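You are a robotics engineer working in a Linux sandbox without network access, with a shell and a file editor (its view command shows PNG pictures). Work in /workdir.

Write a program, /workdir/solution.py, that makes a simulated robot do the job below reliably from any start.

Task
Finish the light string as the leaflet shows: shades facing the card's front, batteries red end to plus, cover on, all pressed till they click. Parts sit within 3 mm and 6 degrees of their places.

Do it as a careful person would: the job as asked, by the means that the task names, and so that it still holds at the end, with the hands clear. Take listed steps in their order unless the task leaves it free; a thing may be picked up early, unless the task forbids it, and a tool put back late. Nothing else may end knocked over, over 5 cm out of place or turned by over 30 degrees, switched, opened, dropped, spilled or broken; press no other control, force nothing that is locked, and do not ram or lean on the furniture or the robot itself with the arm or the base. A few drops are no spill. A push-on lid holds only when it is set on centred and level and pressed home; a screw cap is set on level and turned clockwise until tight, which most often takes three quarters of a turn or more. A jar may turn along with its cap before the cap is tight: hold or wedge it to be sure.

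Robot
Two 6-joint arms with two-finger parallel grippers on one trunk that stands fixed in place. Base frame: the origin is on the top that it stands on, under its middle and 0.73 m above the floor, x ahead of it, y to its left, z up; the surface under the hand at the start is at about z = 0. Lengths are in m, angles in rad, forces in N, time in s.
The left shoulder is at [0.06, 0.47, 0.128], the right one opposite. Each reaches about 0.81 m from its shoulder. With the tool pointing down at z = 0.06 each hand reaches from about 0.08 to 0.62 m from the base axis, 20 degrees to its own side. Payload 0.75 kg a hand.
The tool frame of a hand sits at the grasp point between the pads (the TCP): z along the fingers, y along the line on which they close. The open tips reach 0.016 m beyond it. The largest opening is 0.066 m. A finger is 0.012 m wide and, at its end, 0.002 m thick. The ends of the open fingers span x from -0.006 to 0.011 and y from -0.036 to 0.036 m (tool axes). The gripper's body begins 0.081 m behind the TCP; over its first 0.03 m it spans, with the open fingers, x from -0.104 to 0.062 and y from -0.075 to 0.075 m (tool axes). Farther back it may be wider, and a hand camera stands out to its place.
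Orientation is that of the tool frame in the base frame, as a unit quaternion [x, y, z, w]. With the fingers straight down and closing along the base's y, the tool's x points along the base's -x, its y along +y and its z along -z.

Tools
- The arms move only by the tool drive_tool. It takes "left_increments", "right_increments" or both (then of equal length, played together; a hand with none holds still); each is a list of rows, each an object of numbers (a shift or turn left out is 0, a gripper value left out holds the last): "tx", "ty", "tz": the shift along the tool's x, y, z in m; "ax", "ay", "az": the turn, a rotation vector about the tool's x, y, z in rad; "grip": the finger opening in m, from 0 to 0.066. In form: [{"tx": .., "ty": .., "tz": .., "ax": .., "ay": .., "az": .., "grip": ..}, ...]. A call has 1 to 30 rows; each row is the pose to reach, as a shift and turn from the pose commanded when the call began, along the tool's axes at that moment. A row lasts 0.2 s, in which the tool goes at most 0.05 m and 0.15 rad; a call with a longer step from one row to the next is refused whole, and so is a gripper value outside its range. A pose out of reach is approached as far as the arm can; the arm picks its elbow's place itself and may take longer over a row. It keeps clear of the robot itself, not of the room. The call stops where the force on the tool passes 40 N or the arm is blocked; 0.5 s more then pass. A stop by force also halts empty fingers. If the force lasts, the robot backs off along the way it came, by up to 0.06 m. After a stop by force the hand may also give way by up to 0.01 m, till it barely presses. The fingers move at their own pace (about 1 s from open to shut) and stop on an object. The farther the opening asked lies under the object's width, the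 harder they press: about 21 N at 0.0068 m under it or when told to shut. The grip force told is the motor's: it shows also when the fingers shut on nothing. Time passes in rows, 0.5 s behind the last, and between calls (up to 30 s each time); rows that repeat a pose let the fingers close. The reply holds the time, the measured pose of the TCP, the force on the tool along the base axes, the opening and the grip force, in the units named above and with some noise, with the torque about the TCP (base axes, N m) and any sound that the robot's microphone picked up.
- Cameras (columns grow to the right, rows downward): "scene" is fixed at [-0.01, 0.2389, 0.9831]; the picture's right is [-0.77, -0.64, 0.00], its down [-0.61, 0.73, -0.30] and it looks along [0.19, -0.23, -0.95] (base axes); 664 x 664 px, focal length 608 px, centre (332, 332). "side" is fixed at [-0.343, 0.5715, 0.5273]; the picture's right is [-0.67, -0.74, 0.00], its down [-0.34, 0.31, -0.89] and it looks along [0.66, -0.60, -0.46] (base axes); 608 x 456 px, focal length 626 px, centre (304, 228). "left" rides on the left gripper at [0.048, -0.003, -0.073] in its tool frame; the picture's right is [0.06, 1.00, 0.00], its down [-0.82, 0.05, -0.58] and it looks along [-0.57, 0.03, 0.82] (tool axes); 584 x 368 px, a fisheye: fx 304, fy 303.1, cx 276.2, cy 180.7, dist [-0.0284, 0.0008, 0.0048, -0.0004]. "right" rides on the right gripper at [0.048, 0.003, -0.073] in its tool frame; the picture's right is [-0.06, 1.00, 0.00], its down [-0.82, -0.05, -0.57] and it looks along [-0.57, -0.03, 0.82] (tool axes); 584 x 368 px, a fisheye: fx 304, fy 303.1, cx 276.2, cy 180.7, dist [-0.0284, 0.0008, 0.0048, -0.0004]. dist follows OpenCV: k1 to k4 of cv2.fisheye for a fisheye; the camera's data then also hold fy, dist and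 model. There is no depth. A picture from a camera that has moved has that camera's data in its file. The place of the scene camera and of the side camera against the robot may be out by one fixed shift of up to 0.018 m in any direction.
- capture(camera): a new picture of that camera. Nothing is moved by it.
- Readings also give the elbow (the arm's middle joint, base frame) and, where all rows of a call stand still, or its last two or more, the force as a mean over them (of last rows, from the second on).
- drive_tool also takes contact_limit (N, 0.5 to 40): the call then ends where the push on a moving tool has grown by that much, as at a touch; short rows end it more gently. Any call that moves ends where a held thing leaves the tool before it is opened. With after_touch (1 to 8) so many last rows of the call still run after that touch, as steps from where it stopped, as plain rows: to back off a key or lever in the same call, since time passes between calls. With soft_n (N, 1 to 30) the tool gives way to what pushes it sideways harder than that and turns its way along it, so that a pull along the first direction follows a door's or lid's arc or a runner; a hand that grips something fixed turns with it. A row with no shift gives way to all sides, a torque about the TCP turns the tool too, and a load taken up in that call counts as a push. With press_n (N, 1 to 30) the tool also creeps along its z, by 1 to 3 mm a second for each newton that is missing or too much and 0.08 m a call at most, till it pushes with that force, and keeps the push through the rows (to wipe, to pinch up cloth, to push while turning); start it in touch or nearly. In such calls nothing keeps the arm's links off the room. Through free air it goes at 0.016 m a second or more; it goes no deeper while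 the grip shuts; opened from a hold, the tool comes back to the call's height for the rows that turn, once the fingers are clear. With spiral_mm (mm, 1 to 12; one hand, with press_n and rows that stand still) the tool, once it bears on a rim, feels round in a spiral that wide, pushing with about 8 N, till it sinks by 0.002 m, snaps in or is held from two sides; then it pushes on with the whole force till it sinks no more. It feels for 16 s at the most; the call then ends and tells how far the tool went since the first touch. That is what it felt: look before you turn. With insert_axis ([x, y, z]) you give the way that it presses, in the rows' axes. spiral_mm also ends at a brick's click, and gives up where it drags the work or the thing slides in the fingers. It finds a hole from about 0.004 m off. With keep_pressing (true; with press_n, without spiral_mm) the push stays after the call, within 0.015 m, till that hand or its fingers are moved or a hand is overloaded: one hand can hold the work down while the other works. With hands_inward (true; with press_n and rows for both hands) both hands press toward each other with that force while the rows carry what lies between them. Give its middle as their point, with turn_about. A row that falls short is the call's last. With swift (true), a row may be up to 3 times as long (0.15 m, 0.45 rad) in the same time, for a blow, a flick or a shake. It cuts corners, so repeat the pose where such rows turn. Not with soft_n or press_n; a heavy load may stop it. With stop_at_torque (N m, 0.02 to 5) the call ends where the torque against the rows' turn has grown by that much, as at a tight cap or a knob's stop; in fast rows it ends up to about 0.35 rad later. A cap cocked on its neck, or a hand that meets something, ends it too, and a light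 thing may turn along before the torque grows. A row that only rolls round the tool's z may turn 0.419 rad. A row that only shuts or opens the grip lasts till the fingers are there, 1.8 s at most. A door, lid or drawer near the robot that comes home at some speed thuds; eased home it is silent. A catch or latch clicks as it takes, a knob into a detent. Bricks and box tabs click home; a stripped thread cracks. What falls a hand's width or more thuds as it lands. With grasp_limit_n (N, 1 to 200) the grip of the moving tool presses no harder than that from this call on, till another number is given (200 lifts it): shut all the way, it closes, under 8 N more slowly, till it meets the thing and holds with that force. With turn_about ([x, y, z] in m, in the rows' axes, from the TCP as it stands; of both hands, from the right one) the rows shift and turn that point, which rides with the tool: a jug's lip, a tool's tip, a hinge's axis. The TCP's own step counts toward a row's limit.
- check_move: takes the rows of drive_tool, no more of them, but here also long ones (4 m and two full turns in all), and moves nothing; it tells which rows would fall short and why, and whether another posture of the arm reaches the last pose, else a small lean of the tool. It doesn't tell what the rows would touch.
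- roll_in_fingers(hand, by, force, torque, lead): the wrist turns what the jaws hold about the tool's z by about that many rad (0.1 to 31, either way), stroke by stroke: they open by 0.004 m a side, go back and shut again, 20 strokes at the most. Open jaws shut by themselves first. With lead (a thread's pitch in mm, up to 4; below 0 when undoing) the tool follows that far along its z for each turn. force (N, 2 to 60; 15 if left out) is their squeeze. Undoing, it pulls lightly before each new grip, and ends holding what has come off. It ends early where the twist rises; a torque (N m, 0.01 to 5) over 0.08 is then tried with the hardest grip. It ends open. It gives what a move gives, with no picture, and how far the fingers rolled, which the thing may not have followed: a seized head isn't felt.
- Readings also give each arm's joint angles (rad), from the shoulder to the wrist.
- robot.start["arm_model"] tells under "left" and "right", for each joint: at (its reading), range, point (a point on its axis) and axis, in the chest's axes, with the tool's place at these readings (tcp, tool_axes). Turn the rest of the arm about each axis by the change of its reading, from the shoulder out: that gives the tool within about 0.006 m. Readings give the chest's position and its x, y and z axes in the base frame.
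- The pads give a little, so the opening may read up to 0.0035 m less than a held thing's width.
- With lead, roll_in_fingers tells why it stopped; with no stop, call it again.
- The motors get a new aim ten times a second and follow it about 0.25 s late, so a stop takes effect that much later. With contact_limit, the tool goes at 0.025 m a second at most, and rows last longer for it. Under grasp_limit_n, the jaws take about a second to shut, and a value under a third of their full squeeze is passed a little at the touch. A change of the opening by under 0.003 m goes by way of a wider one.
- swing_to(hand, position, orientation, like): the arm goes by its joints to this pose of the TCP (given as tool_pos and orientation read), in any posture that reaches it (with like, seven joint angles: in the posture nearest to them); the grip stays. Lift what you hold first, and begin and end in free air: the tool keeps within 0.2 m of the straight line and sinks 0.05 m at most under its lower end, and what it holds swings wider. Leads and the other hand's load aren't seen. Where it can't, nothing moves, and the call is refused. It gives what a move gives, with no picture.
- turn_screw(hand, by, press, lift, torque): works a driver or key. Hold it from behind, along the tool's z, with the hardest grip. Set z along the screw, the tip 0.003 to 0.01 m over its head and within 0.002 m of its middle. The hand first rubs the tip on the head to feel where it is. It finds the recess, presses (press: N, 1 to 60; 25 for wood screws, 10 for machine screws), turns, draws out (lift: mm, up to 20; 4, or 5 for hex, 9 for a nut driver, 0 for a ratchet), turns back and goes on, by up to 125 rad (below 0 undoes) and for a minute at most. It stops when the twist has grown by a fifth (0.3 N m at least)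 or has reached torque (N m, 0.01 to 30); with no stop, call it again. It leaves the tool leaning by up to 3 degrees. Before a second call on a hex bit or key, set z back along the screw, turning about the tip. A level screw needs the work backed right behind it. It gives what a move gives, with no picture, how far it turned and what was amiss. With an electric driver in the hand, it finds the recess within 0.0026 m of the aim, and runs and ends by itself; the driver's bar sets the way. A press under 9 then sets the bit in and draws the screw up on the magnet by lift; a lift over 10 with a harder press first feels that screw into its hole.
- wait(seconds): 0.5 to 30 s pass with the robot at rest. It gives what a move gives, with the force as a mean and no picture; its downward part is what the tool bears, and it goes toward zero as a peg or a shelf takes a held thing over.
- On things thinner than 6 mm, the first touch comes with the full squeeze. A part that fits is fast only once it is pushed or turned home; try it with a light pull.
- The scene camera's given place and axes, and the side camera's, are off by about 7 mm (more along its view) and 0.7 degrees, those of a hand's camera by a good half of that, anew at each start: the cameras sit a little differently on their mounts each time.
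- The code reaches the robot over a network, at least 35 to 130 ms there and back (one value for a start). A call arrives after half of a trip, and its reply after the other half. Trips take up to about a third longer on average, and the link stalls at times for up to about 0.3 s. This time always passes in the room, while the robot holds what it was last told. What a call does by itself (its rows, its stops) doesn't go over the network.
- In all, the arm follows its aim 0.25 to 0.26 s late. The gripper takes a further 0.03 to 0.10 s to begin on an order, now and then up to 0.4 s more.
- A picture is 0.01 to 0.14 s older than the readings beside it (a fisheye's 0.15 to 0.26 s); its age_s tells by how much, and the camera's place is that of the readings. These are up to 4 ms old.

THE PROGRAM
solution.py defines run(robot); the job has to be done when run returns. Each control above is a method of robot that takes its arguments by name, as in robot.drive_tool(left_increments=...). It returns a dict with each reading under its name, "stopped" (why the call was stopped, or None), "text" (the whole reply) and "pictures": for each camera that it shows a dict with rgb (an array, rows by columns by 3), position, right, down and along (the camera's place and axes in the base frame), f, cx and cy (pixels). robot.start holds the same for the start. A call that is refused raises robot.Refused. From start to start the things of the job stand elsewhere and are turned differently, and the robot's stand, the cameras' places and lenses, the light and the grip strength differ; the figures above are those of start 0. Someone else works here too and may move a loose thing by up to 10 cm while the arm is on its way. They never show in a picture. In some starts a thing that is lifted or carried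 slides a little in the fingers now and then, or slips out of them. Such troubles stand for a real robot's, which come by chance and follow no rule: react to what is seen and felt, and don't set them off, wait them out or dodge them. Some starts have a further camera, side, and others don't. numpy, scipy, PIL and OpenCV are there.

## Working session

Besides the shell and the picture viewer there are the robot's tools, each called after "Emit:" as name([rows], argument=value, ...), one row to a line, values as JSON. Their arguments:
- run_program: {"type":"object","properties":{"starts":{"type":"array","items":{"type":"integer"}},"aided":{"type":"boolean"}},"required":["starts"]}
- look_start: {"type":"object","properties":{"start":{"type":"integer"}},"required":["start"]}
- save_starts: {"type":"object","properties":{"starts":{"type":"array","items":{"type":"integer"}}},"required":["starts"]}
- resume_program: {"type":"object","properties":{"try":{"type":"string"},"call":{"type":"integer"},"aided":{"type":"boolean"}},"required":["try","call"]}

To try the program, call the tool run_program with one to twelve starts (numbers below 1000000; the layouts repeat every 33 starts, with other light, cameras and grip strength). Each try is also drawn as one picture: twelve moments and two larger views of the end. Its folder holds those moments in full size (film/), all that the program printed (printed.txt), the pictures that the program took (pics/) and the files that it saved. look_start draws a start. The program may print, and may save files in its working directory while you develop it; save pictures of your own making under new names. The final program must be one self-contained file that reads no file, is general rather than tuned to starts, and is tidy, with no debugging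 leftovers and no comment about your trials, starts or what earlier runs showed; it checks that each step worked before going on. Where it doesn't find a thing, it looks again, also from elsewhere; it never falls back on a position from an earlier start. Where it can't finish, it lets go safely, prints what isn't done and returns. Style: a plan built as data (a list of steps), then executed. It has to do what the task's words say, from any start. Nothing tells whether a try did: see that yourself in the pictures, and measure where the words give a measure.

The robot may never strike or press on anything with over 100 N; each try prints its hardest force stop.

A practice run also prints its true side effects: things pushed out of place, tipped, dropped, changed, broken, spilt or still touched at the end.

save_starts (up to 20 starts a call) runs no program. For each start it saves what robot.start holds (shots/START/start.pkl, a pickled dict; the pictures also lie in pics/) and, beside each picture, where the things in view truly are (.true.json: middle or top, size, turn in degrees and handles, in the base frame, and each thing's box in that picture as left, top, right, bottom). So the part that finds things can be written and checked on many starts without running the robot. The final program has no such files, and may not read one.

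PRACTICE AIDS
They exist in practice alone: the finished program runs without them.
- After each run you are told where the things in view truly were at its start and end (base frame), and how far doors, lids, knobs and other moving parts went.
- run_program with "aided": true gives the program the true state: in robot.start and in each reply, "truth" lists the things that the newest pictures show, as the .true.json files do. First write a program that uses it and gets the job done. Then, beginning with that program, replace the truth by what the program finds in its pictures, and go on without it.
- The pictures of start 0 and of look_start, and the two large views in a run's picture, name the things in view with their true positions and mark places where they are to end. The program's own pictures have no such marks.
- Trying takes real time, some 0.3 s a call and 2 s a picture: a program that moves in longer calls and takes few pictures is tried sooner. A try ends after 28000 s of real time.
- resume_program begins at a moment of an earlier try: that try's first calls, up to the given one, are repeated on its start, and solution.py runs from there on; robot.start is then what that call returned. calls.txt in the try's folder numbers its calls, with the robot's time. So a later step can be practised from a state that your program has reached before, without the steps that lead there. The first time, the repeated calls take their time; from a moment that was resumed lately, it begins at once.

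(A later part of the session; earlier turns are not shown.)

```bash
cd /workdir; cat src/e_parts.py src/f_room.py
```

```text
# ---------------------------------------------------------------- the parts

LYING = 1.68  # the tilt of a shade that lies on its side
TIPPED = 0.7  # the tilt beyond which a part does not fall back onto its underside


def lathe(profile, count=60):
    """Points on a body of revolution about z, from (radius, height) pairs in mm."""
    round_ = flat(np.arange(count) * 2 * np.pi / count)
    return np.vstack([r * round_ + z * UP for r, z in profile]) / 1000


def rod(radius, start, end):
    """Points on a cylinder that lies on the table along y, in mm."""
    return lathe([(radius, start), (radius, end)])[:, [0, 2, 1]] + UP * radius / 1000


def block(x, y, low, high):
    return np.array([[i * x, j * y, z] for i in (-1, 1) for j in (-1, 1) for z in (low, high)]) / 1000


@dataclass
class Edge:
    """Points on an edge of a part, with tests for the colours on its two sides."""
    points: np.ndarray
    tangents: np.ndarray
    outward: np.ndarray
    inside: object
    outside: object = None
    facing: tuple = (-1, 1)  # it counts where the cosine between outward and the way to the camera is in this range


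def rim(x, y, z, outside, facing=(-1, 1)):
    """The edge round a level rectangle of the cover, in mm."""
    points, outward = rectangle((x, y), 2.0)
    return Edge((points + UP * z) / 1000, np.cross(UP, outward), outward, is_green, outside, facing)


def band(radius, y, sense, inside, outside):
    """The upper part of a circle round the battery, in mm."""
    round_ = flat(np.linspace(0.8, np.pi - 0.8, 15))[:, [0, 2, 1]]
    outward = np.tile([0, sense, 0], (len(round_), 1))
    return Edge((radius * round_ + [0, y, 7]) / 1000, np.cross(round_, outward), outward, inside, outside)


def socket(colour):
    """The edge of the hole in a shade's underside."""
    round_ = flat(np.arange(30) * np.pi / 15)
    return Edge(0.0065 * round_, np.cross(UP, round_), -round_, colour)


def is_ghostly(c):
    """How much less yellow than the table around it each place of a view from above is, from 0 to 1."""
    plain = is_plain(c)
    blue = np.log((c[..., 2] + 3) / (c[..., 1] + 3))
    plain &= abs(blue - np.median(blue[plain])) < 0.11 if plain.any() else False
    around = cv2.blur(blue * plain, (41, 41)) / (cv2.blur(plain.astype(np.float32), (41, 41)) + 1e-3)
    return plain * ((blue - around) / 0.04).clip(0, 1)


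@dataclass(eq=False)
class Kind:
    """A kind of part. Its frame lies in the middle of its underside and is parallel to the card's once it is fitted."""
    name: str
    count: int
    pieces: list  # convex pieces: points, and a colour test if their outline is sought
    marks: list  # patches seen from above: colour test, place along y, half length, half width (none if round)
    level: float  # the height of those patches
    period: float  # the turn after which it is as good as before; 0 if any turn is
    waist: float  # the height at which it is gripped
    depth: float  # the place of that grip along the tool's z
    widths: tuple  # its width there, in the grip for fitting it and across that
    side: float = 0.0  # the hand's yaw against the part in the grip for fitting it
    leeway: tuple = (0.0,)  # the turns from that grip with which it can still be fitted
    grips: tuple = (0.0,)  # the turns from that grip with which it can be lifted
    rolls: tuple = (0.0,)  # the sideways leans of the hand that make no difference to that grip
    lookalikes: tuple = ()  # the turns at which its patches look the same, unless they are round
    tilts: tuple = (0.0,)  # the tilts at which it can rest on the table
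    stray: list = ()  # other patches that it may show after a fall
    profile: list = ()  # (radius, height) in mm of a shade's body
    face: list = ()  # dark ovals on the -x side: bearing and half width in degrees, height and half height in mm
    seams: list = ()  # edges that are not on the pieces' outlines
    faint: bool = False  # whether it stands out little from the table
    glossy: bool = False  # whether sheen makes it look narrower than it is
    rest: float = 0.0  # the height of the rack in which it comes

    def __post_init__(self):
        self.cloud = np.vstack([points for points, _ in self.pieces])
        self.extent = abs(self.cloud).max(0)

    def width(self, yaw):
        """Its width between fingers that are turned by yaw from the grip for fitting it."""
        return np.dot(self.widths, np.abs([np.cos(yaw), np.sin(yaw)])) if self.lookalikes else self.widths[0]

    def squared(self, yaw):
        """What becomes of that turn as the fingers shut, and turn flat sides to lie against them."""
        return yaw - wrap(yaw, np.pi) if self.lookalikes and abs(np.sin(yaw)) < 0.9 else yaw

    def grasp(self, yaw=0.0, pitch=0.0, roll=0.0, rise=0.0):
        """The tool's pose in the part's frame; with no turns it is the grip for fitting the part.

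        A shade is gripped higher by rise; a low part by as much as the lowest corner of a leaning hand dips.
        """
        dip = 0.005 * abs(np.sin(pitch)) + 0.016 * abs(np.sin(roll)) - (TIP_Z - self.depth) * (1 - np.cos(pitch))
        tool = hanging(UP * (self.waist + (rise if self.profile else dip)), self.side + yaw, pitch, roll)
        return tool.shifted(-tool.R @ [PAD_X, 0, self.depth])

    def hides(self, points, eye):
        """Which of these points a shade's body hides from the eye, all in its own frame."""
        if not self.profile:
            return np.zeros(len(points), bool)
        radii, heights = np.array(self.profile).T / 1000
        way = points[:, None] + unit(eye - points)[:, None] * np.arange(0.003, 0.04, 0.002)[:, None]
        return (np.linalg.norm(way[..., :2], axis=-1) < np.interp(way[..., 2], heights, radii, 0, 0) - 0.0015).any(1)

    def resting(self, R, point):
        """Its pose when it is turned by R and rests on a floor, with its waist over this point of the floor."""
        return Pose(R, point - (R @ UP) * self.waist * [1, 1, 0] - UP * (self.cloud @ R[2]).min())


PUMPKIN_BODY = [(11.8, 0.3), (14.7, 2.3), (17.9, 6.3), (19.5, 10.4), (20, 15.9), (19.5, 21.9), (17.9, 26.5), (15.9, 29.6),
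                (13.7, 31.8), (10, 33)]
GHOST_BODY = [(17.9, 0), (16.4, 8), (15.7, 20), (15, 32), (14.4, 35), (13.2, 37.7), (11.5, 40.2), (9.4, 42.3), (5, 44)]
CAULDRON_BODY = [(12.8, 0), (15.3, 2), (17.3, 5.5), (18.7, 10), (19, 15), (18.6, 29), (18.4, 30.5)]
FACED = dict(period=2 * np.pi, leeway=np.radians([0, 15, -15, 30, -30]), grips=np.radians(np.arange(0, 360, 15)))

PUMPKIN = Kind("pumpkin", 2, [(lathe(PUMPKIN_BODY), is_orange), (lathe([(2.8, 31.7), (2.6, 38.8)]), is_green)],
               [(is_orange, 0, 0.018, None)], level=0.018, waist=0.017, depth=0.006, widths=(0.040, 0.040),
               profile=PUMPKIN_BODY, seams=[socket(is_orange)], tilts=(0, LYING, 2.58),
               face=[(-26, 10, 21, 3), (26, 10, 21, 3), (0, 30, 9, 2)], **FACED)
GHOST = Kind("ghost", 2, [(lathe(GHOST_BODY), is_white)],
             [(is_ghostly, 0, 0.013, None)], level=0.031, waist=0.022, depth=0.006, widths=(0.032, 0.032),
             profile=GHOST_BODY, seams=[socket(is_white)], tilts=(0, LYING), stray=[(is_white, 0, 0.015, None)],
             face=[(-20, 8, 29, 3), (20, 8, 29, 3), (0, 9, 20, 3)], faint=True, **FACED)
CAULDRON = Kind("cauldron", 2, [(lathe(CAULDRON_BODY), is_purple), (lathe([(14.7, 30), (14.7, 30.8)]), is_lime)],
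                [(is_lime, 0, 0.014, None)], level=0.031, period=0, waist=0.017, depth=0.006, widths=(0.038, 0.038),
                profile=CAULDRON_BODY, seams=[socket(is_purple)], tilts=(0, LYING, np.pi),
                stray=[(is_purple, 0, 0.018, None)])
BATTERY = Kind("battery", 2, [(rod(7, -10.4, 25), is_blue), (rod(7, -24, -10.4), is_red)],
               [(is_blue, 0.007, 0.017, 0.006), (is_red, -0.018, 0.006, 0.006)], level=0.011, period=2 * np.pi,
               waist=0.007, depth=0.0098, widths=(0.014, 0.05), side=-np.pi / 2, leeway=(0, np.pi), grips=(0, np.pi),
               rolls=(0, 0.1, -0.1, 0.2, -0.2), lookalikes=(0,), rest=0.004, glossy=True,
               seams=[band(6.3, 25, 1, is_blue, unless(is_blue)), band(7, -10.4, -1, is_blue, is_red),
                      band(6.8, -23.8, -1, is_red, unless(is_red))])
COVER = Kind("cover", 1, [(block(29.5, 31.5, 0, 9), None), (block(5, 16, 20.9, 21), None)],
             [(is_green, 0, 0.030, 0.029)], level=0.008, period=np.pi, waist=0.016, depth=0.0105, widths=(0.010, 0.032),
             side=-np.pi / 2, grips=np.radians([0, 90, 15, -15, 30, -30, 45, -45]), lookalikes=(0, np.pi / 2),
             seams=[rim(29.5, 31.5, 9, None, (-1, 0.3)), rim(29.5, 31.5, 9, is_green, (0.3, 1)),
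                    rim(29.5, 31.5, 0, unless(is_green), (0.3, 1)), rim(5, 16, 9, is_green, (0.2, 1)),
                    rim(4.7, 15.7, 20.8, is_green)])
KINDS = (PUMPKIN, GHOST, CAULDRON, BATTERY, COVER)


def spot(view, kind, marks, middle, half, cell=0.002):
    """What has these marks of a kind of part in a square of the table: (score from 0 to 1, pose), best first."""
    points, colour, seen = view.from_above([middle[0], middle[1], kind.level], half, cell)
    ticks = np.arange(-28, 29) * cell
    x, y = np.meshgrid(ticks, ticks, indexing="ij")
    layers = [(mark[0](colour) * seen).astype(np.float32) for mark in marks]
    yaws = [0.0] if marks[0][3] is None else np.arange(0, kind.period, np.pi / 24)
    responses = np.ones((len(yaws),) + seen.shape, np.float32)
    for response, yaw in zip(responses, yaws):
        across, along = x * np.cos(yaw) + y * np.sin(yaw), y * np.cos(yaw) - x * np.sin(yaw)
        for layer, (_, place, length, width) in zip(layers, marks):
            out = (np.hypot(x, y) - length if width is None
                   else np.maximum(abs(along - place) - length, abs(across) - width))
            inner, band = out < 0, (out > 0.004) & (out < 0.014)
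            np.minimum(response, cv2.filter2D(layer, -1, inner / inner.sum() - 1.5 * band / band.sum()), out=response)
    best = responses.max(0)
    peaks = np.argwhere((best == cv2.dilate(best, np.ones((13, 13), np.uint8))) & (best > 0.2))
    found = []
    for i, j in sorted(peaks, key=lambda ij: -best[tuple(ij)]):
        pose = upright([*points[i, j, :2], kind.rest], yaws[responses[:, i, j].argmax()])
        if all(np.linalg.norm(pose.p - other.p) > 0.02 for _, other in found):
            found.append((float(best[i, j]), pose))
    return found


def outline(view, cloud, pose):
    """Points on a convex piece's outline in the part's frame, with tangents and outward directions."""
    eye, middle = pose.inv() @ view.pose.p, cloud.mean(0)
    axes = np.linalg.svd((middle - eye)[None])[2]
    seen = (cloud - eye) @ axes.T
    seen = seen[:, 1:] / abs(seen[:, :1])
    hull = cv2.convexHull((seen * 1000).astype(np.float32), returnPoints=False)[:, 0]
    hull = np.r_[hull, hull[0]]
    run = np.r_[0, np.cumsum(np.linalg.norm(np.diff(seen[hull], axis=0), axis=1))]
    at = np.linspace(0, run[-1], int(np.clip(run[-1] * view.f[0] / 3, 24, 120)), endpoint=False)
    before, points, after = (np.stack([np.interp(at + d, run[:-1], c, period=run[-1]) for c in cloud[hull[:-1]].T], 1)
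                             for d in (-0.003, 0, 0.003))
    return points, unit(after - before), unit(points - middle)


def edges_shown(view, kind, pose):
    """The edges of a part that a camera can see: the outlines of its pieces, and its seams."""
    eye = pose.inv() @ view.pose.p
    for cloud, test in kind.pieces:
        if test:
            points, tangents, outward = outline(view, cloud, pose)
            sides = (abs(tangents[:, 1]) > 0.95) & (np.arange(len(points)) % 2 == 0)
            yield Edge(points, tangents, outward, test), sides if kind.glossy else ~kind.hides(points, eye), kind.glossy
    for edge in kind.seams:
        facing = (edge.outward * unit(eye - edge.points)).sum(1)
        yield edge, (facing >= edge.facing[0]) & (facing < edge.facing[1]) & ~kind.hides(edge.points, eye), False


def fit_outline(view, kind, guess, sigma, reaches):
    """Fits a part's pose to its edges. Returns it with the share of the edges in view that was found."""
    pose = guess
    for reach in reaches:
        matches, in_view = [], 0
        for edge, used, blurred in edges_shown(view, kind, pose):
            u, n = view.normals(pose @ edge.points, edge.tangents @ pose.R.T, edge.outward @ pose.R.T)
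            found, w = view.edges(u, n, reach + 2 * blurred, tint, 4 if kind.faint else 6, edge.inside, edge.outside)
            matches.append([column[used & (w > 0)] for column in (edge.points, found, n, np.full(len(u), blurred))])
            in_view += (used & view.shows(u + 3 * n) & view.shows(u - 3 * n)).sum()
        points, found, n, blurred = (np.concatenate(column) for column in zip(*matches))
        if len(points) < 10:
            return guess, 0.0

        def residuals(at):
            e = ((view.pixels(at @ points) - found) * n).sum(1)
            return np.where(blurred, 0.4 * (e - e @ blurred / max(blurred.sum(), 1)), e)

        pose, e, _ = refine(pose, residuals, guess, sigma, max(reach / 4, 1.0), 3)
    return pose, (abs(e) < 1.2).sum() / max(in_view, 30)


def ways_to_lie(view, kind, seen, floors):
    """Poses in which a fallen part may lie on these floors, where a view shows its marks at the seen pose."""
    if kind.profile:
        ways = [(turn(UP * a) @ turn([0, tilt, 0]), along) for tilt in kind.tilts for along in (0, -0.009, 0.009)
                for a in np.linspace(0, 2 * np.pi, 1 + int(12 * np.sin(tilt)), endpoint=False)]
    else:
        leans = [0 * UP, *(0.35 * flat(seen.yaw + np.arange(4) * np.pi / 2))]
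        ways = [(turn(lean) @ seen.spun(a).R, 0) for lean in leans for a in kind.lookalikes]
    pixel = view.pixels([*seen.p[:2], kind.level])
    for floor, (R, along) in product(floors, ways):
        pose = kind.resting(R, UP * floor)
        middle = pose @ (UP * (min(kind.waist, kind.level) + along))
        yield pose.shifted(view.on_level(pixel, middle[2]) - middle)


def fit_fallen(views, kind, starts, expected, possible):
    """The best possible fit to the views, the newest last; being upright and near the expected pose count for it."""
    sigma = [0.04, 0.04, 0.2, 0.01, 0.01, 0.001] if kind.profile else [0.2, 0.2, 0.2, 0.01, 0.01, 0.008]
    best, most = None, 0.45
    for start in starts:
        pose, share = fit_outline(views[-1], kind, start, sigma, (16, 8, 4, 2, 2))
        if share > 0.45 and possible(pose) and views[-1].shows(views[-1].pixels(pose @ kind.cloud)).mean() > 0.75:
            score = 0.05 * (pose.tilt < 0.3) - 1.5 * max(np.linalg.norm(pose.p - expected.p) - 0.04, 0)
            for view in views:
                pose, share = fit_outline(view, kind, pose, sigma, (12, 6, 3, 2))
                score += share / len(views)
            if score > most:
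                best, most = pose, score
    return best


def unwrap(view, kind, pose):
    """A shade's side by height and degree from its -x side: heights in mm, darkness, and how squarely it is seen."""
    radii, heights = np.array(kind.profile).T
    z = np.arange(4, heights.max() - 3, 0.5)
    r = np.interp(z, heights, radii)
    round_ = -flat(np.radians(np.arange(360)))
    points = pose @ ((r[:, None, None] * round_ + z[:, None, None] * UP) / 1000)
    normals = unit(round_ - np.gradient(r, z)[:, None, None] * UP) @ pose.R.T
    at = view.pixels(points)
    weight = ((normals * unit(view.pose.p - points)).sum(-1) - 0.12).clip(0, 0.4) * view.shows(at)
    light = view.sample(at)[..., 0] + 5
    plain = cv2.morphologyEx(light, cv2.MORPH_CLOSE, np.ones((21, 31), np.uint8))
    return z, ((0.85 - light / plain) / 0.3).clip(0, 1), weight


def find_face(view, kind, pose):
    """Turns a shade's pose about its axis to match the face. Returns it with how much of a face shows, from 0 to 1."""
    z, dark, weight = unwrap(view, kind, pose)
    bearing = wrap(np.arange(360), 360)
    face = np.any([np.hypot((bearing - b) / db, (z[:, None] - h) / dh) < 1 for b, db, h, dh in kind.face], 0)
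    face = cv2.GaussianBlur(face.astype(np.float32), (1, 0), 0, sigmaY=2)

    def overlap(a, b):
        return np.fft.irfft(np.fft.rfft(a) * np.fft.rfft(b).conj()).sum(0)

    gain = overlap(2 * weight * dark, face) - overlap(weight, face ** 2)
    best = gain.argmax()
    near = np.arange(best - 6, best + 7)
    top = (gain[near % 360] - 0.85 * gain[best]).clip(0) + 1e-9
    return pose.spun(np.radians(top @ near / top.sum())), gain[best] / overlap(weight, face ** 2).max()


# ---------------------------------------------------------------- the room

LEAN = 0.47  # of the leaflet
SHEET = np.array([[0, 1, 0], [np.sin(LEAN), 0, np.cos(LEAN)]])  # its directions: to the left and up
LEAFLET_INK = [(y, 0.193) for y in (0.15, 0.05, -0.05, -0.15)] + [(0.155, 0.04), (0.055, 0.04), (-0.05, 0.07), (-0.15, 0.068)]
LEAFLET_BLANK = [(y, v) for y in (0.15, 0.05, -0.05, -0.15) for v in (0.16, 0.228, 0.105)] + [(-0.05, 0.035), (-0.15, 0.035)]
TABLE_END = 0.615  # from the card's middle to the right; a wall may stand there
TWINE = 0.037  # the radius of the ball


def match_leaflet(view, card):
    """The middle of the leaflet's lower edge, from where it is printed and where blank, and how well that matches."""
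    light = brightness(view.rgb)
    ink = (light < 0.75 * cv2.morphologyEx(light, cv2.MORPH_CLOSE, np.ones((41, 41), np.uint8))).astype(np.float32)
    strokes = [np.array([(y + d, v) for y, v in marks for d in (-0.032, -0.016, 0, 0.016, 0.032)]) @ SHEET
               for marks in (LEAFLET_INK, LEAFLET_BLANK)]
    places = np.mgrid[0.07:0.3:0.004, -0.25:0.25:0.008, 0:1].reshape(3, -1).T + card.p * [1, 1, 0]
    best = (0.0, upright(places[0] * [1, 0, 0]))
    for yaw in np.radians(np.arange(-24, 25, 2)):
        inked, blank = (view.sample(view.pixels(places[:, None] + s @ turn(UP * yaw).T), ink).mean(1) for s in strokes)
        score = inked - 1.5 * blank
        if score.max() > best[0]:
            best = (score.max(), upright(places[score.argmax()], yaw))
    return best[::-1]


def finger_points(width):
    """Points on the outside of the fingers, in the tool frame."""
    return np.array([[x, side * (width / 2 + y), TIP_Z - back] for back in np.arange(0, 0.061, 0.01) for side in (-1, 1)
                     for x in (-0.0016 - 0.168 * back, 0.0081 + 0.238 * back) for y in (0, 0.0021 + 0.305 * back)])


def body_points():
    """Points on the outside of the gripper's body, in the tool frame."""
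    corners = np.array([[-0.104, 0.03], [-0.04, 0.075], [0.025, 0.075], [0.065, 0.03]])
    corners = np.vstack([corners, corners[::-1] * [1, -1]])
    ring = np.vstack([a + s * (b - a) for a, b in zip(corners, np.roll(corners, -1, 0)) for s in (0, 0.25, 0.5, 0.75)])
    return np.vstack([np.c_[ring, np.full(len(ring), z)] for z in (-0.075, -0.115)])


BODY = body_points()


@dataclass(eq=False)
class Part:
    kind: Kind
    pose: Pose
    score: float = 1.0  # how sure it is that this is such a part
    studied: bool = False  # whether a hand camera has measured its place
    turned: bool = False  # whether it is known which way it is turned
    clicked: bool = False
    views: tuple = ()  # the last views of it where it lies

    def __post_init__(self):
        self.spotted = self.pose  # where it first seemed to be

    @property
    def tipped(self):
        return self.pose.tilt > TIPPED and bool(self.kind.profile)

    def lies_at(self, seat):
        off = seat.inv() @ self.pose
        askew = abs(wrap(off.yaw, self.kind.period)) if self.kind.lookalikes else 0
        return np.linalg.norm(off.p[:2]) < 0.003 and off.p[2] < 0.008 and max(off.tilt, askew) < 0.13

    def solid(self):
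        x, y, top = self.kind.extent
        if self.tipped:
            middle = self.pose @ (UP * top / 2)
            return upright(middle), (0, 0), np.hypot(x, top / 2), middle[2] + x
        top += self.pose.p[2] + y * np.sin(self.pose.tilt)
        return (self.pose, (0, 0), x, top) if self.kind.profile else (self.pose, (x, y), 0, top)


class Room:
    """What is known of the table: the card, the leaflet, the parts, and how near a hand would come to them."""

    def __init__(self, card, leaflet):
        self.card, self.leaflet = card, leaflet
        self.loose, self.fitted, self.mistaken = [], [], []
        self.fallen = set()  # the kinds of which a part may lie anywhere, and any way up
        self.holder = (card, (0.077, 0.207), 0, CARD_TOP + 0.002)
        mast = upright([0, 0, 0])
        self.fixtures = [self.holder, (card @ upright(BOX), (0.0265, 0.0285), 0, CARD_TOP + 0.017),
                         (mast, (0, 0), 0.05, 0.07), (mast, (0, 0), 0.025, 1.0)]
        self.fixtures += [(card @ upright(bulb), (0, 0), 0.006, CARD_TOP + 0.027) for bulb in BULBS]

    @staticmethod
    def gaps(points, solid):
        """Distances from an upright solid, given by pose, half sizes, rounding and the height of its top."""
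        pose, half, radius, top = solid
        x = abs((points - pose.p) @ turn(UP * pose.yaw))[:, :2] - half
        side, over = np.linalg.norm(x.clip(0), axis=1) + x.max(1).clip(None, 0) - radius, points[:, 2] - top
        return np.where((side > 0) & (over > 0), np.hypot(side, over), np.maximum(side, over))

    def bounds(self, points):
        """Distances from the leaflet and the table's end."""
        x, y, z = (self.leaflet.inv() @ points).T
        leaflet = np.max([z * np.sin(LEAN) - x * np.cos(LEAN), abs(y) - 0.21, z - 0.265, x - 0.2], 0) - 0.005
        return np.minimum(leaflet, points[:, 1] - self.card.p[1] + TABLE_END)

    def solids(self, arm, but=None):
        base = [(upright(arm.foot), (0, 0), radius, top) for radius, top in ((0.11, 0.02), (0.08, 0.06), (0.055, 0.25))]
        return self.fixtures + base + [part.solid() for part in self.loose + self.fitted if part is not but]

    def clearance(self, arm, q, width, but=None, bounds_only=False):
        """How near the hand, its load and the elbow come to anything at these joint readings."""
        tool = arm.true(arm.chain(q)[0], q)
        body = tool @ BODY
        points = np.vstack([body, tool @ finger_points(width)])
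        if arm.load and not bounds_only:
            points = np.vstack([points, tool @ arm.load.pose @ arm.load.kind.cloud[::7]])
        bearing = arm.sense * q[0]
        elbow = arm.foot + 0.4 * UP + (0.3 * np.sin(q[1]) - 0.018) * flat(bearing)
        least = self.bounds(np.vstack([points, elbow + 0.04 * flat(bearing + np.array([-1, 1]) * np.pi / 2)])).min()
        least = min(least, body[:, 2].min())
        if bounds_only:
            return least
        return min(least, *(self.gaps(points, solid).min() for solid in self.solids(arm, but)))

    def allows(self, arm, tool, width=OPEN, margin=0.008, **options):
        q = arm.joints_for(tool)
        return q is not None and not arm.cramped(q) and self.clearance(arm, q, width, **options) > margin

    def without_fitted(self, view, kind):
        """A view in which the fitted parts of a kind are hidden."""
        view = copy(view)
        view.clear = view.clear.copy()
        for part in self.fitted:
            if part.kind is kind:
                view.hide(part.pose @ kind.cloud)
        return view

    def sightings(self, view, kind, middle, half, least):
        """Parts of this kind that a view seems to show in a square of the table; on the card only after a fall."""
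        fallen = kind in self.fallen
        spots = spot(view, kind, kind.marks, middle, half)
        if fallen and kind.stray:
            spots += spot(view, kind, kind.stray, middle, half)
        return [Part(kind, pose, score) for score, pose in spots
                if score > least and self.on_table(pose)
                and (fallen or (pose.p[0] > -0.01 and self.from_holder(pose) > -0.005))]

    def on_table(self, pose):
        return pose.p[0] > -0.08 and pose.p[1] < self.card.p[1] + TABLE_END and self.bounds(pose.p[None])[0] > -0.02

    def find_twine(self, view, middle, half):
        """Adds the ball of twine to what the hands keep clear of, if a view shows it. Returns whether it does."""
        points, colour, seen = view.from_above([*middle[:2], TWINE], half, 0.002)
        tan = cv2.morphologyEx((is_tan(colour) & seen).astype(np.uint8), cv2.MORPH_OPEN, np.ones((3, 3), np.uint8))
        _, labels, stats, _ = cv2.connectedComponentsWithStats(tan)
        areas = stats[:, cv2.CC_STAT_AREA] * 0.002 ** 2
        for label in np.flatnonzero((areas > 0.85 * np.pi * TWINE ** 2) & (areas < 2.2 * np.pi * TWINE ** 2)):
            patch = points[labels == label] * [1, 1, 0]
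            short, long = 2 * np.sqrt(np.linalg.eigvalsh(np.cov(patch[:, :2].T)))
            pose = upright(patch.mean(0))
            oval = areas[label] > 0.85 * np.pi * short * long and long < 1.8 * short
            if oval and self.on_table(pose) and self.from_holder(pose) > TWINE:
                self.fixtures.append((pose, (0, 0), TWINE + 0.003, 2 * TWINE + 0.003))
                return True
        return False

    def from_holder(self, pose):
        """The level distance from the card's holder; below 0 over it."""
        return self.gaps(pose.p[None] * [1, 1, 0], self.holder)[0]

    def floors(self, pose):
        """The heights on which a fallen part may rest there."""
        return (0.0,) if self.from_holder(pose) > 0.035 else (0.0, CARD_TOP, 2 * CARD_TOP)

    def lose(self, kind):
        """Notes that a part of this kind has fallen."""
        self.fallen.add(kind)
        self.mistaken = []

    def count(self, kind):
        return sum(part.kind is kind for part in self.loose + self.fitted)

    def lacks(self, kind):
        """Whether a part of this kind has to be sought: no loose one is known, or a fallen one isn't."""
        return all(part.kind is not kind for part in self.loose) or (kind in self.fallen and self.count(kind) < kind.count)

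    def take_stock(self, view, middle, half):
        """Adds the parts that a view shows and that aren't known yet."""
        view.hide(self.leaflet @ (np.mgrid[-0.22:0.23:0.04, 0:0.31:0.03].reshape(2, -1).T @ SHEET))
        seen = [part for kind in KINDS for part in self.sightings(self.without_fitted(view, kind), kind, middle, half, 0.45)]
        for part in sorted(seen, key=lambda part: -part.score):
            missing = self.count(part.kind) < part.kind.count
            taken = self.loose + [other for other in self.mistaken if other.kind is part.kind]
            if missing and all(np.linalg.norm((other.pose.p - part.pose.p)[:2]) > 0.025 for other in taken):
                self.loose.append(part)

    def routes(self, arm, goal, width):
        """Joint readings along clear ways to the goal: straight, or by way of a free place to turn."""
        need = min(0.012, *(self.clearance(arm, q, width) - 0.002 for q in (arm.q, goal)))
        ways, cramped = [[]], arm.cramped(arm.q)
        bearings = arm.sense * np.array([(arm.q[0] + goal[0]) / 2, arm.q[0], goal[0]])
        for bearing, radius in product(bearings, (0.3, 0.24, 0.38)):
            ways.append(hanging(arm.foot + radius * flat(bearing) + 0.14 * UP, bearing))
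        for way in ways:
            stops = [arm.q, goal]
            if way:
                hub = arm.joints_for(way)
                if hub is None:
                    continue
                stops[1:1] = [np.r_[hub[:5], q[5]] for q in stops]
            legs = [arm.path(a, b) for a, b in zip(stops, stops[1:])]
            if all(legs) and all((cramped or not arm.cramped(q)) and self.clearance(arm, q, width) > need
                                 for leg in legs for q in leg):
                yield [arm.q] + [q for leg in legs for q in leg[1:]]
```

```bash
cd /workdir; sed -n 1,330p src/g_job.py
```

```text
# ---------------------------------------------------------------- the job

CARRY = 0.074  # the height of a part's underside on its way
SLACK = 0.014  # by which the fingers are wider than a part as they go down round it
APPROACH = 0.045  # the stretch over which a hand goes along its fingers to a part
LEANING = 1.0  # the most by which a hand leans as it grips or sets down
STANCES = (  # for looking at a point: its place in the tool frame, the hand's pitch, and a cost
    ((-0.07, 0, 0.10), 0, 0), ((-0.04, 0, 0.10), 0, 0.7), ((0, 0, 0.12), 0, 1.5), ((-0.12, 0, 0.10), 0, 1.6),
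    ((-0.07, 0, 0.10), 0.3, 1.7), ((-0.03, 0, 0.11), -0.45, 2.0), ((-0.07, 0, 0.10), 0.55, 2.2), ((-0.16, 0, 0.08), 0, 2.3))
SLIDES = list(product((0, 0.2, -0.2, 0.4, -0.4, 0.65, -0.65), (0, 0.006)))  # of a part in the fingers: turn and shift
SEARCH = 0.0014 * np.array([  # shifts along the tool's axes to try where a part catches
    (0, 0, 0), (1, 0, 0), (-1, 0, 0), (0, 1, 0), (0, -1, 0), (1, 1, 0), (-1, -1, 0), (1, -1, 0), (-1, 1, 0)])


def raised(tool, part):
    """A tool pose lifted by as much as takes a part from this pose to the height for carrying it."""
    return tool.shifted(UP * (CARRY - part.p[2] + 0.018 * (1 - part.R[2, 2])))


def backed(tool, distance):
    """A tool pose drawn back along the fingers."""
    return tool.shifted(-distance * tool.R[:, 2])


class Job:
    def __init__(self, robot):
        self.robot = robot
        self.arms = [Arm(robot, name) for name in ("left", "right")]
        self.room = self.overview = None

    # moving and looking

    def route(self, arm, pose, width, onward=()):
        """Joint readings along a clear way to a pose, from which the hand can go straight on to others; or None."""
        stops = [arm.joints_for(stop) for stop in (pose, *onward)]
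        if any(q is None for q in stops) or not all(arm.path(a, b) for a, b in zip(stops, stops[1:])):
            return None
        for path in islice(self.room.routes(arm, stops[0], max(arm.width, width)), 3):
            if arm.permits(path[::-(len(path) // 20 + 1)][::-1] + stops[1:]):
                return path
        return None

    def can_work(self, arm, tool, raised):
        """Whether a hand can get down to a pose from above and up again, and has a little room there."""
        self.make_room(arm)
        play = [tool.nudged(np.r_[UP * 0.06 * (-1) ** k, 0.004 * (flat(k * np.pi / 2) - UP)]) for k in np.arange(4)]
        return self.route(arm, raised, OPEN, [backed(tool, APPROACH), *play, tool, raised]) is not None

    def travel(self, arm, pose, grip=None, then=None):
        """Takes one hand to a pose by a clear way, and from there straight on to another; the other hand stands aside."""
        self.make_room(arm)
        self.move(arm, pose, grip, then)

    def move(self, arm, pose, grip=None, then=None):
        path = self.route(arm, pose, grip or 0, [then] if then else [])
        if path is None:
            raise Trouble(f"the {arm.name} hand has no clear way to {np.round(pose.p, 3)}")
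        arm.follow(path + (arm.path(path[-1], arm.joints_for(then), 0.02)[1:] if then else []), grip)

    def make_room(self, arm):
        for other in self.arms:
            if other is not arm:
                self.park(other)

    def park(self, arm):
        aside = hanging([0.33, arm.shoulder[1], 0.2])
        if np.linalg.norm(arm.true().p - aside.p) < 0.03:
            return
        if self.room:
            self.move(arm, aside, None if arm.load else OPEN)
        else:
            arm.go(aside, OPEN, pace=0.035)

    def nearest(self, point):
        return sorted(self.arms, key=lambda arm: np.linalg.norm(arm.foot - point))

    def sight(self, arm):
        """Takes a picture with a hand; measures its load, and corrects its place by the card if that shows."""
        view = arm.look()
        if arm.load:
            self.measure_load(arm, view)
        for part in self.room.fitted:
            view.hide(part.pose @ part.kind.cloud)
        first, card = not arm.sightings, self.room.card
        if first:
            seen, scale = match_card(view, card, 0.06, np.radians(np.arange(-12, 13, 3)), (0.8, 0.9, 1, 1.1, 1.2))
            view.pose = card @ seen.inv() @ view.pose
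            view.pose.p = card.p + (view.pose.p - card.p) / scale
        pose, count, info = track_card(view, card, np.repeat([0.04, 0.015] if first else [0.01, 0.004], 3), (10, 5, 3, 2))
        if count > (100 if first else 25 if np.linalg.norm(pose.p - view.pose.p) < 0.007 else 80):
            tool = pose @ arm.lens.inv()
            lever = np.eye(6)
            lever[3:, :3] = np.cross(np.eye(3), pose.p - tool.p).T
            arm.learn(view.read, view.q, tool, lever.T @ info @ lever / 0.3 ** 2)
        view.pose, view.clear = arm.true(view.read, view.q) @ arm.lens, arm.finger_mask(view)
        return view

    def measure_load(self, arm, view):
        """Finds how the held part sits in the fingers, and hides it in the view."""
        kind, world = arm.load.kind, view.pose
        view.pose = arm.lens
        pads, best = np.array([PAD_X, 0, kind.depth]), 0
        for pivot, slide in SLIDES:
            slid = Pose(turn([0, pivot, 0]), pads + UP * slide) @ arm.load.pose.shifted(-pads)
            fit, share = fit_outline(view, kind, slid, [0.03 if kind.profile else 0.01, 0.03, 0.01, 0.003, 0.001, 0.003], (16, 8, 4, 2, 2))
            if share > best + 0.1:
                pose, best = fit, share
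            if best > 0.68:
                break
        if arm.width < 0.004 or best < 0.4:
            raise Trouble(f"the {kind.name} is not in the fingers as it should be")
        if kind.face and arm.load.turned:
            turned, shown = find_face(view, kind, pose)
            pose = turned if shown > 0.3 else pose
        arm.load.pose = pose
        view.hide(pose @ kind.cloud)
        view.pose = world

    def viewpoints(self, arm, point, preference, lift):
        """Poses from which a hand looks at a point on the table; preference gives the cost of each hand yaw."""
        options = product(np.radians(np.arange(-180, 180, 15)), STANCES)
        for yaw, (seen, pitch, _) in sorted(options, key=lambda option: preference(option[0]) + option[1][2]):
            tool = hanging(point * [1, 1, 0], yaw, pitch)
            tool = tool.shifted(UP * lift - tool.R @ seen)
            if self.room.allows(arm, tool, margin=0.014):
                yield tool

    def look_at(self, arm, point, preference, lift=0.0):
        """A hand's view of a point on the table, or None if it has no way there."""
        self.make_room(arm)
        for tool in islice(self.viewpoints(arm, point, preference, lift), 30):
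            path = self.route(arm, tool, OPEN, [tool.shifted(-UP * 0.01)])
            if path:
                arm.follow(path, OPEN)
                return self.sight(arm)
        return None

    def sweep(self):
        """The hands' views from high over the table and their middles, first where the fixed camera shows least."""
        points, colour, seen = self.overview.from_above([0.24, 0, 0], 0.56, 0.01)
        shown = cv2.blur((is_plain(colour) & seen).astype(np.float32), (17, 17))
        points, shown = points[40:73:16, 8::16].reshape(-1, 3), shown[40:73:16, 8::16].ravel()
        for point in points[shown.argsort()]:
            arm = self.nearest(point)[0]
            bearing = heading(point - arm.foot)
            if np.linalg.norm(point - arm.foot) > 0.12:
                view = self.look_at(arm, point, lambda yaw: abs(wrap(yaw - bearing)), lift=0.06)
                if view:
                    yield view, point

    # finding things

    def fixed_view(self, camera, card):
        """A picture of a fixed camera whose pose is corrected by the card, and the card's pose; or None."""
        view = View(self.robot.capture(camera=camera)["pictures"][camera])
        seen, _ = match_card(view, card or upright([0.25, 0, CARD_TOP]), 0.15, np.radians(np.arange(-21, 22, 3)))
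        pose, count, _ = track_card(view, seen, [0.012] * 3 + [0.015] * 3, (6, 4, 2, 2))
        if count < 80:
            return None
        seen = view.pose @ pose.inv() @ seen
        card = card or upright([*seen.p[:2], CARD_TOP], seen.yaw)
        view.pose = card @ seen.inv() @ view.pose
        return view, card

    def take_bearings(self, arm):
        """Has an empty hand find its true place afresh, from two looks at the card."""
        before, arm.sightings = arm.sightings, []
        side = np.sign(arm.shoulder[1])
        try:
            for place in ([-0.07, 0.17 * side, 0.14], [-0.04, 0.12 * side, 0.10]):
                self.travel(arm, hanging(self.room.card @ place), OPEN)
                if arm.lens is arm.nominal:
                    arm.find_fingers(arm.look())
                self.sight(arm)
        finally:
            arm.sightings = arm.sightings or before

    def survey(self):
        """Finds what is on the table, and has each hand take its bearings from the card."""
        for arm in self.arms:
            self.park(arm)
        for camera in (name for name in ("scene", "side") if name in self.robot.start["pictures"]):
            found = self.fixed_view(camera, None)
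            if found:
                break
        else:
            raise Trouble("the card is not in view")
        self.overview, card = found
        self.camera = camera
        self.room = Room(card, match_leaflet(self.overview, card)[0])
        self.room.take_stock(self.overview, card.p, 0.5)
        for arm in self.arms[::-1]:
            arm.find_fingers(View(self.robot.start["pictures"][arm.name])) or arm.find_fingers(arm.look())
            self.take_bearings(arm)
            if arm.lens is arm.nominal or not arm.sightings:
                raise Trouble(f"the {arm.name} camera does not show its fingers and the card")
        if not self.room.find_twine(self.overview, card.p, 0.56):
            any(self.room.find_twine(view, point, 0.16) for view, point in self.sweep())

    def search(self, kind):
        """Looks over the table anew, with the fixed camera and then, while this kind is lacking, with the hands."""
        room = self.room
        for arm in self.arms:
            self.park(arm)
        view = View(self.robot.capture(camera=self.camera)["pictures"][self.camera])
        view.pose, self.overview, room.loose = self.overview.pose, view, []
        room.take_stock(view, room.card.p, 0.5)
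        if room.lacks(kind):
            for view, point in self.sweep():
                room.take_stock(view, point, 0.16)
                if not room.lacks(kind):
                    break

    def choose(self, kind, arm):
        """The loose part of this kind that is in the way on the card, or else is handiest for an arm."""
        if self.room.lacks(kind):
            self.search(kind)
        parts = [part for part in self.room.loose if part.kind is kind]
        if not parts:
            raise Trouble(f"no loose {kind.name} is to be seen")
        return min(parts, key=lambda part: (self.room.from_holder(part.pose) > 0, np.linalg.norm(part.pose.p - arm.foot)))

    def starts(self, view, part):
        """Groups of poses from which a part's outline is sought in a view, the likeliest first."""
        room, kind, expected = self.room, part.kind, part.pose
        others = [other.pose.p for other in room.loose if other is not part and other.kind is kind and other.score > 0.6]
        seen = [other.pose for other in room.sightings(view, kind, expected.p, 0.13, 0.2)
                if all(np.linalg.norm(other.pose.p - p) > 0.02 for p in others)]
        seen = sorted(seen, key=lambda pose: np.linalg.norm(pose.p - expected.p))[:3]
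        seen.insert(0 if part.studied else len(seen), expected)
        if kind not in room.fallen:
            return [[upright([*pose.p[:2], expected.p[2]], pose.yaw + a) for a in kind.lookalikes or (0,)]
                    for pose in seen]
        ways = [way for pose in seen for way in ways_to_lie(view, kind, pose, room.floors(pose))]
        pose = fit_fallen((*part.views, view)[-2:], kind, [expected, *ways], expected,
                          lambda pose: room.bounds(pose @ kind.cloud).min() > -0.025)
        if pose is None:
            return [[expected]] if part.studied else []
        return [[pose if pose.tilt > 0.12 else upright(pose.p, pose.yaw)]]

    def locate(self, view, part):
        """Measures a loose part's pose in a view, also if it lies some way off. Returns whether it is there."""
        kind, expected = part.kind, part.pose
        sigma = [0.003, 0.003, 0.1 if kind.lookalikes else 0.001, 0.01, 0.01, 0.002]
        view = self.room.without_fitted(view, kind)
        for starts in self.starts(view, part):
            pose, share = max((fit_outline(view, kind, start, sigma, (16, 8, 4, 2, 2)) for start in starts),
                              key=lambda fit: fit[1])
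            off = expected.inv() @ pose
            if share > (0.35 if part.tipped and part.studied and np.linalg.norm(off.p) < 0.005 else 0.5):
                pose = pose.spun((wrap(off.yaw, kind.period) if kind.lookalikes else 0) - off.yaw)
                moved = np.linalg.norm(off.p[:2]) > 0.01 or off.tilt > 0.3
                part.pose, part.score = pose if pose.tilt > 0.1 else upright(pose.p, pose.yaw), 2.0
                part.studied, part.turned = True, (part.turned and not moved) or not kind.face
                part.views = (*part.views[-1:], view)
                return True
        return False

    def study(self, arm, part):
        """Looks at a loose part, from several sides if it fell or faces away. Returns whether it is there."""
        tried, hint, misses, fallen = [], None, 0, part.kind in self.room.fallen

        def cost(yaw):
            if hint is not None:
                return 2 * abs(wrap(yaw - hint))
            fresh = min([abs(wrap(yaw - before)) for before in tried] + [2.0])
            return 0.3 * abs(wrap(yaw - arm.true().yaw)) - 2 * fresh

        for _ in range(5):
            view = self.look_at(arm, part.pose.p, cost)
            tried.append(arm.true().yaw)
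            if not (view and self.locate(view, part)):
                misses += 1
                if misses > fallen:
                    return False
                continue
            if not (part.turned or part.tipped):
                pose, shown = find_face(view, part.kind, part.pose)
                hint = pose.yaw if 0.06 < shown <= 0.4 and hint is None else None
                if shown > 0.4:
                    part.pose, part.turned = pose, True
            if (part.turned or part.tipped) and len(part.views) > fallen:
                break
        return True

    def give_up(self, part):
        """Looks over the table again for a part that isn't as it was seen; a place that misleads twice is left."""
        doubted, part.score = part.score < 0.6, 0
        self.search(part.kind)
        for other in self.room.loose:
            if other.kind is part.kind and np.linalg.norm((other.pose.p - part.spotted.p)[:2]) < 0.015:
                other.score = 0.5
                if doubted:
                    self.room.loose.remove(other)
                    self.room.mistaken.append(other)
                elif self.room.fallen:
                    self.room.fallen.add(part.kind)
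                break

    # taking parts

    def grasps(self, arm, part, for_fitting):
        """Clear grips on a loose part, the best first: its pose as one of its like poses, and how the hand takes it."""
        kind = part.kind
        poses = [part.pose.spun(a) for a in np.arange(0, 6.28, kind.period or np.pi / 12)]
        if for_fitting:
            options = product(poses, kind.leeway if part.turned else (), (0,), kind.rolls, (0,))
        elif part.tipped:
            options = product(poses, kind.grips, np.radians(np.arange(-180, 180, 6)), (0,), (0, -0.008, 0.008))
        else:
            options = product(poses, kind.grips, np.radians([0, 15, -15, 25, -25, 35, -35]), kind.rolls, (0,))

        def cost(option):
            pose, yaw, pitch, roll, rise = option
            awry = abs(yaw) if for_fitting else 5 * abs(yaw - kind.squared(yaw))
            return 4 * awry + 8 * (abs(pitch) + abs(roll)) + 400 * abs(rise) + 0.3 * abs(wrap(pose.yaw + kind.side + yaw))

        wedged = kind.lookalikes and self.room.from_holder(part.pose) < 0
        for margin, (pose, *turns) in product((0.007, 0.001, -0.008)[:3 if wedged else 2], sorted(options, key=cost)):
            tool, opening = pose @ kind.grasp(*turns), kind.width(turns[0]) + SLACK
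            if (tool.tilt > np.pi - LEANING and not (part.tipped and abs(tool.R[2, 1]) > 0.135)
                    and self.room.allows(arm, tool.shifted(UP * 0.003), opening, margin, but=part)
                    and self.room.allows(arm, backed(tool, APPROACH), margin=abs(margin), but=part)
                    and self.room.allows(arm, raised(tool, pose))):
                yield pose, turns

    def grips(self, arms, part, for_fitting):
        """Those grips of these arms that the robot can get to."""
        for arm in arms:
            for pose, turns in self.grasps(arm, part, for_fitting):
```

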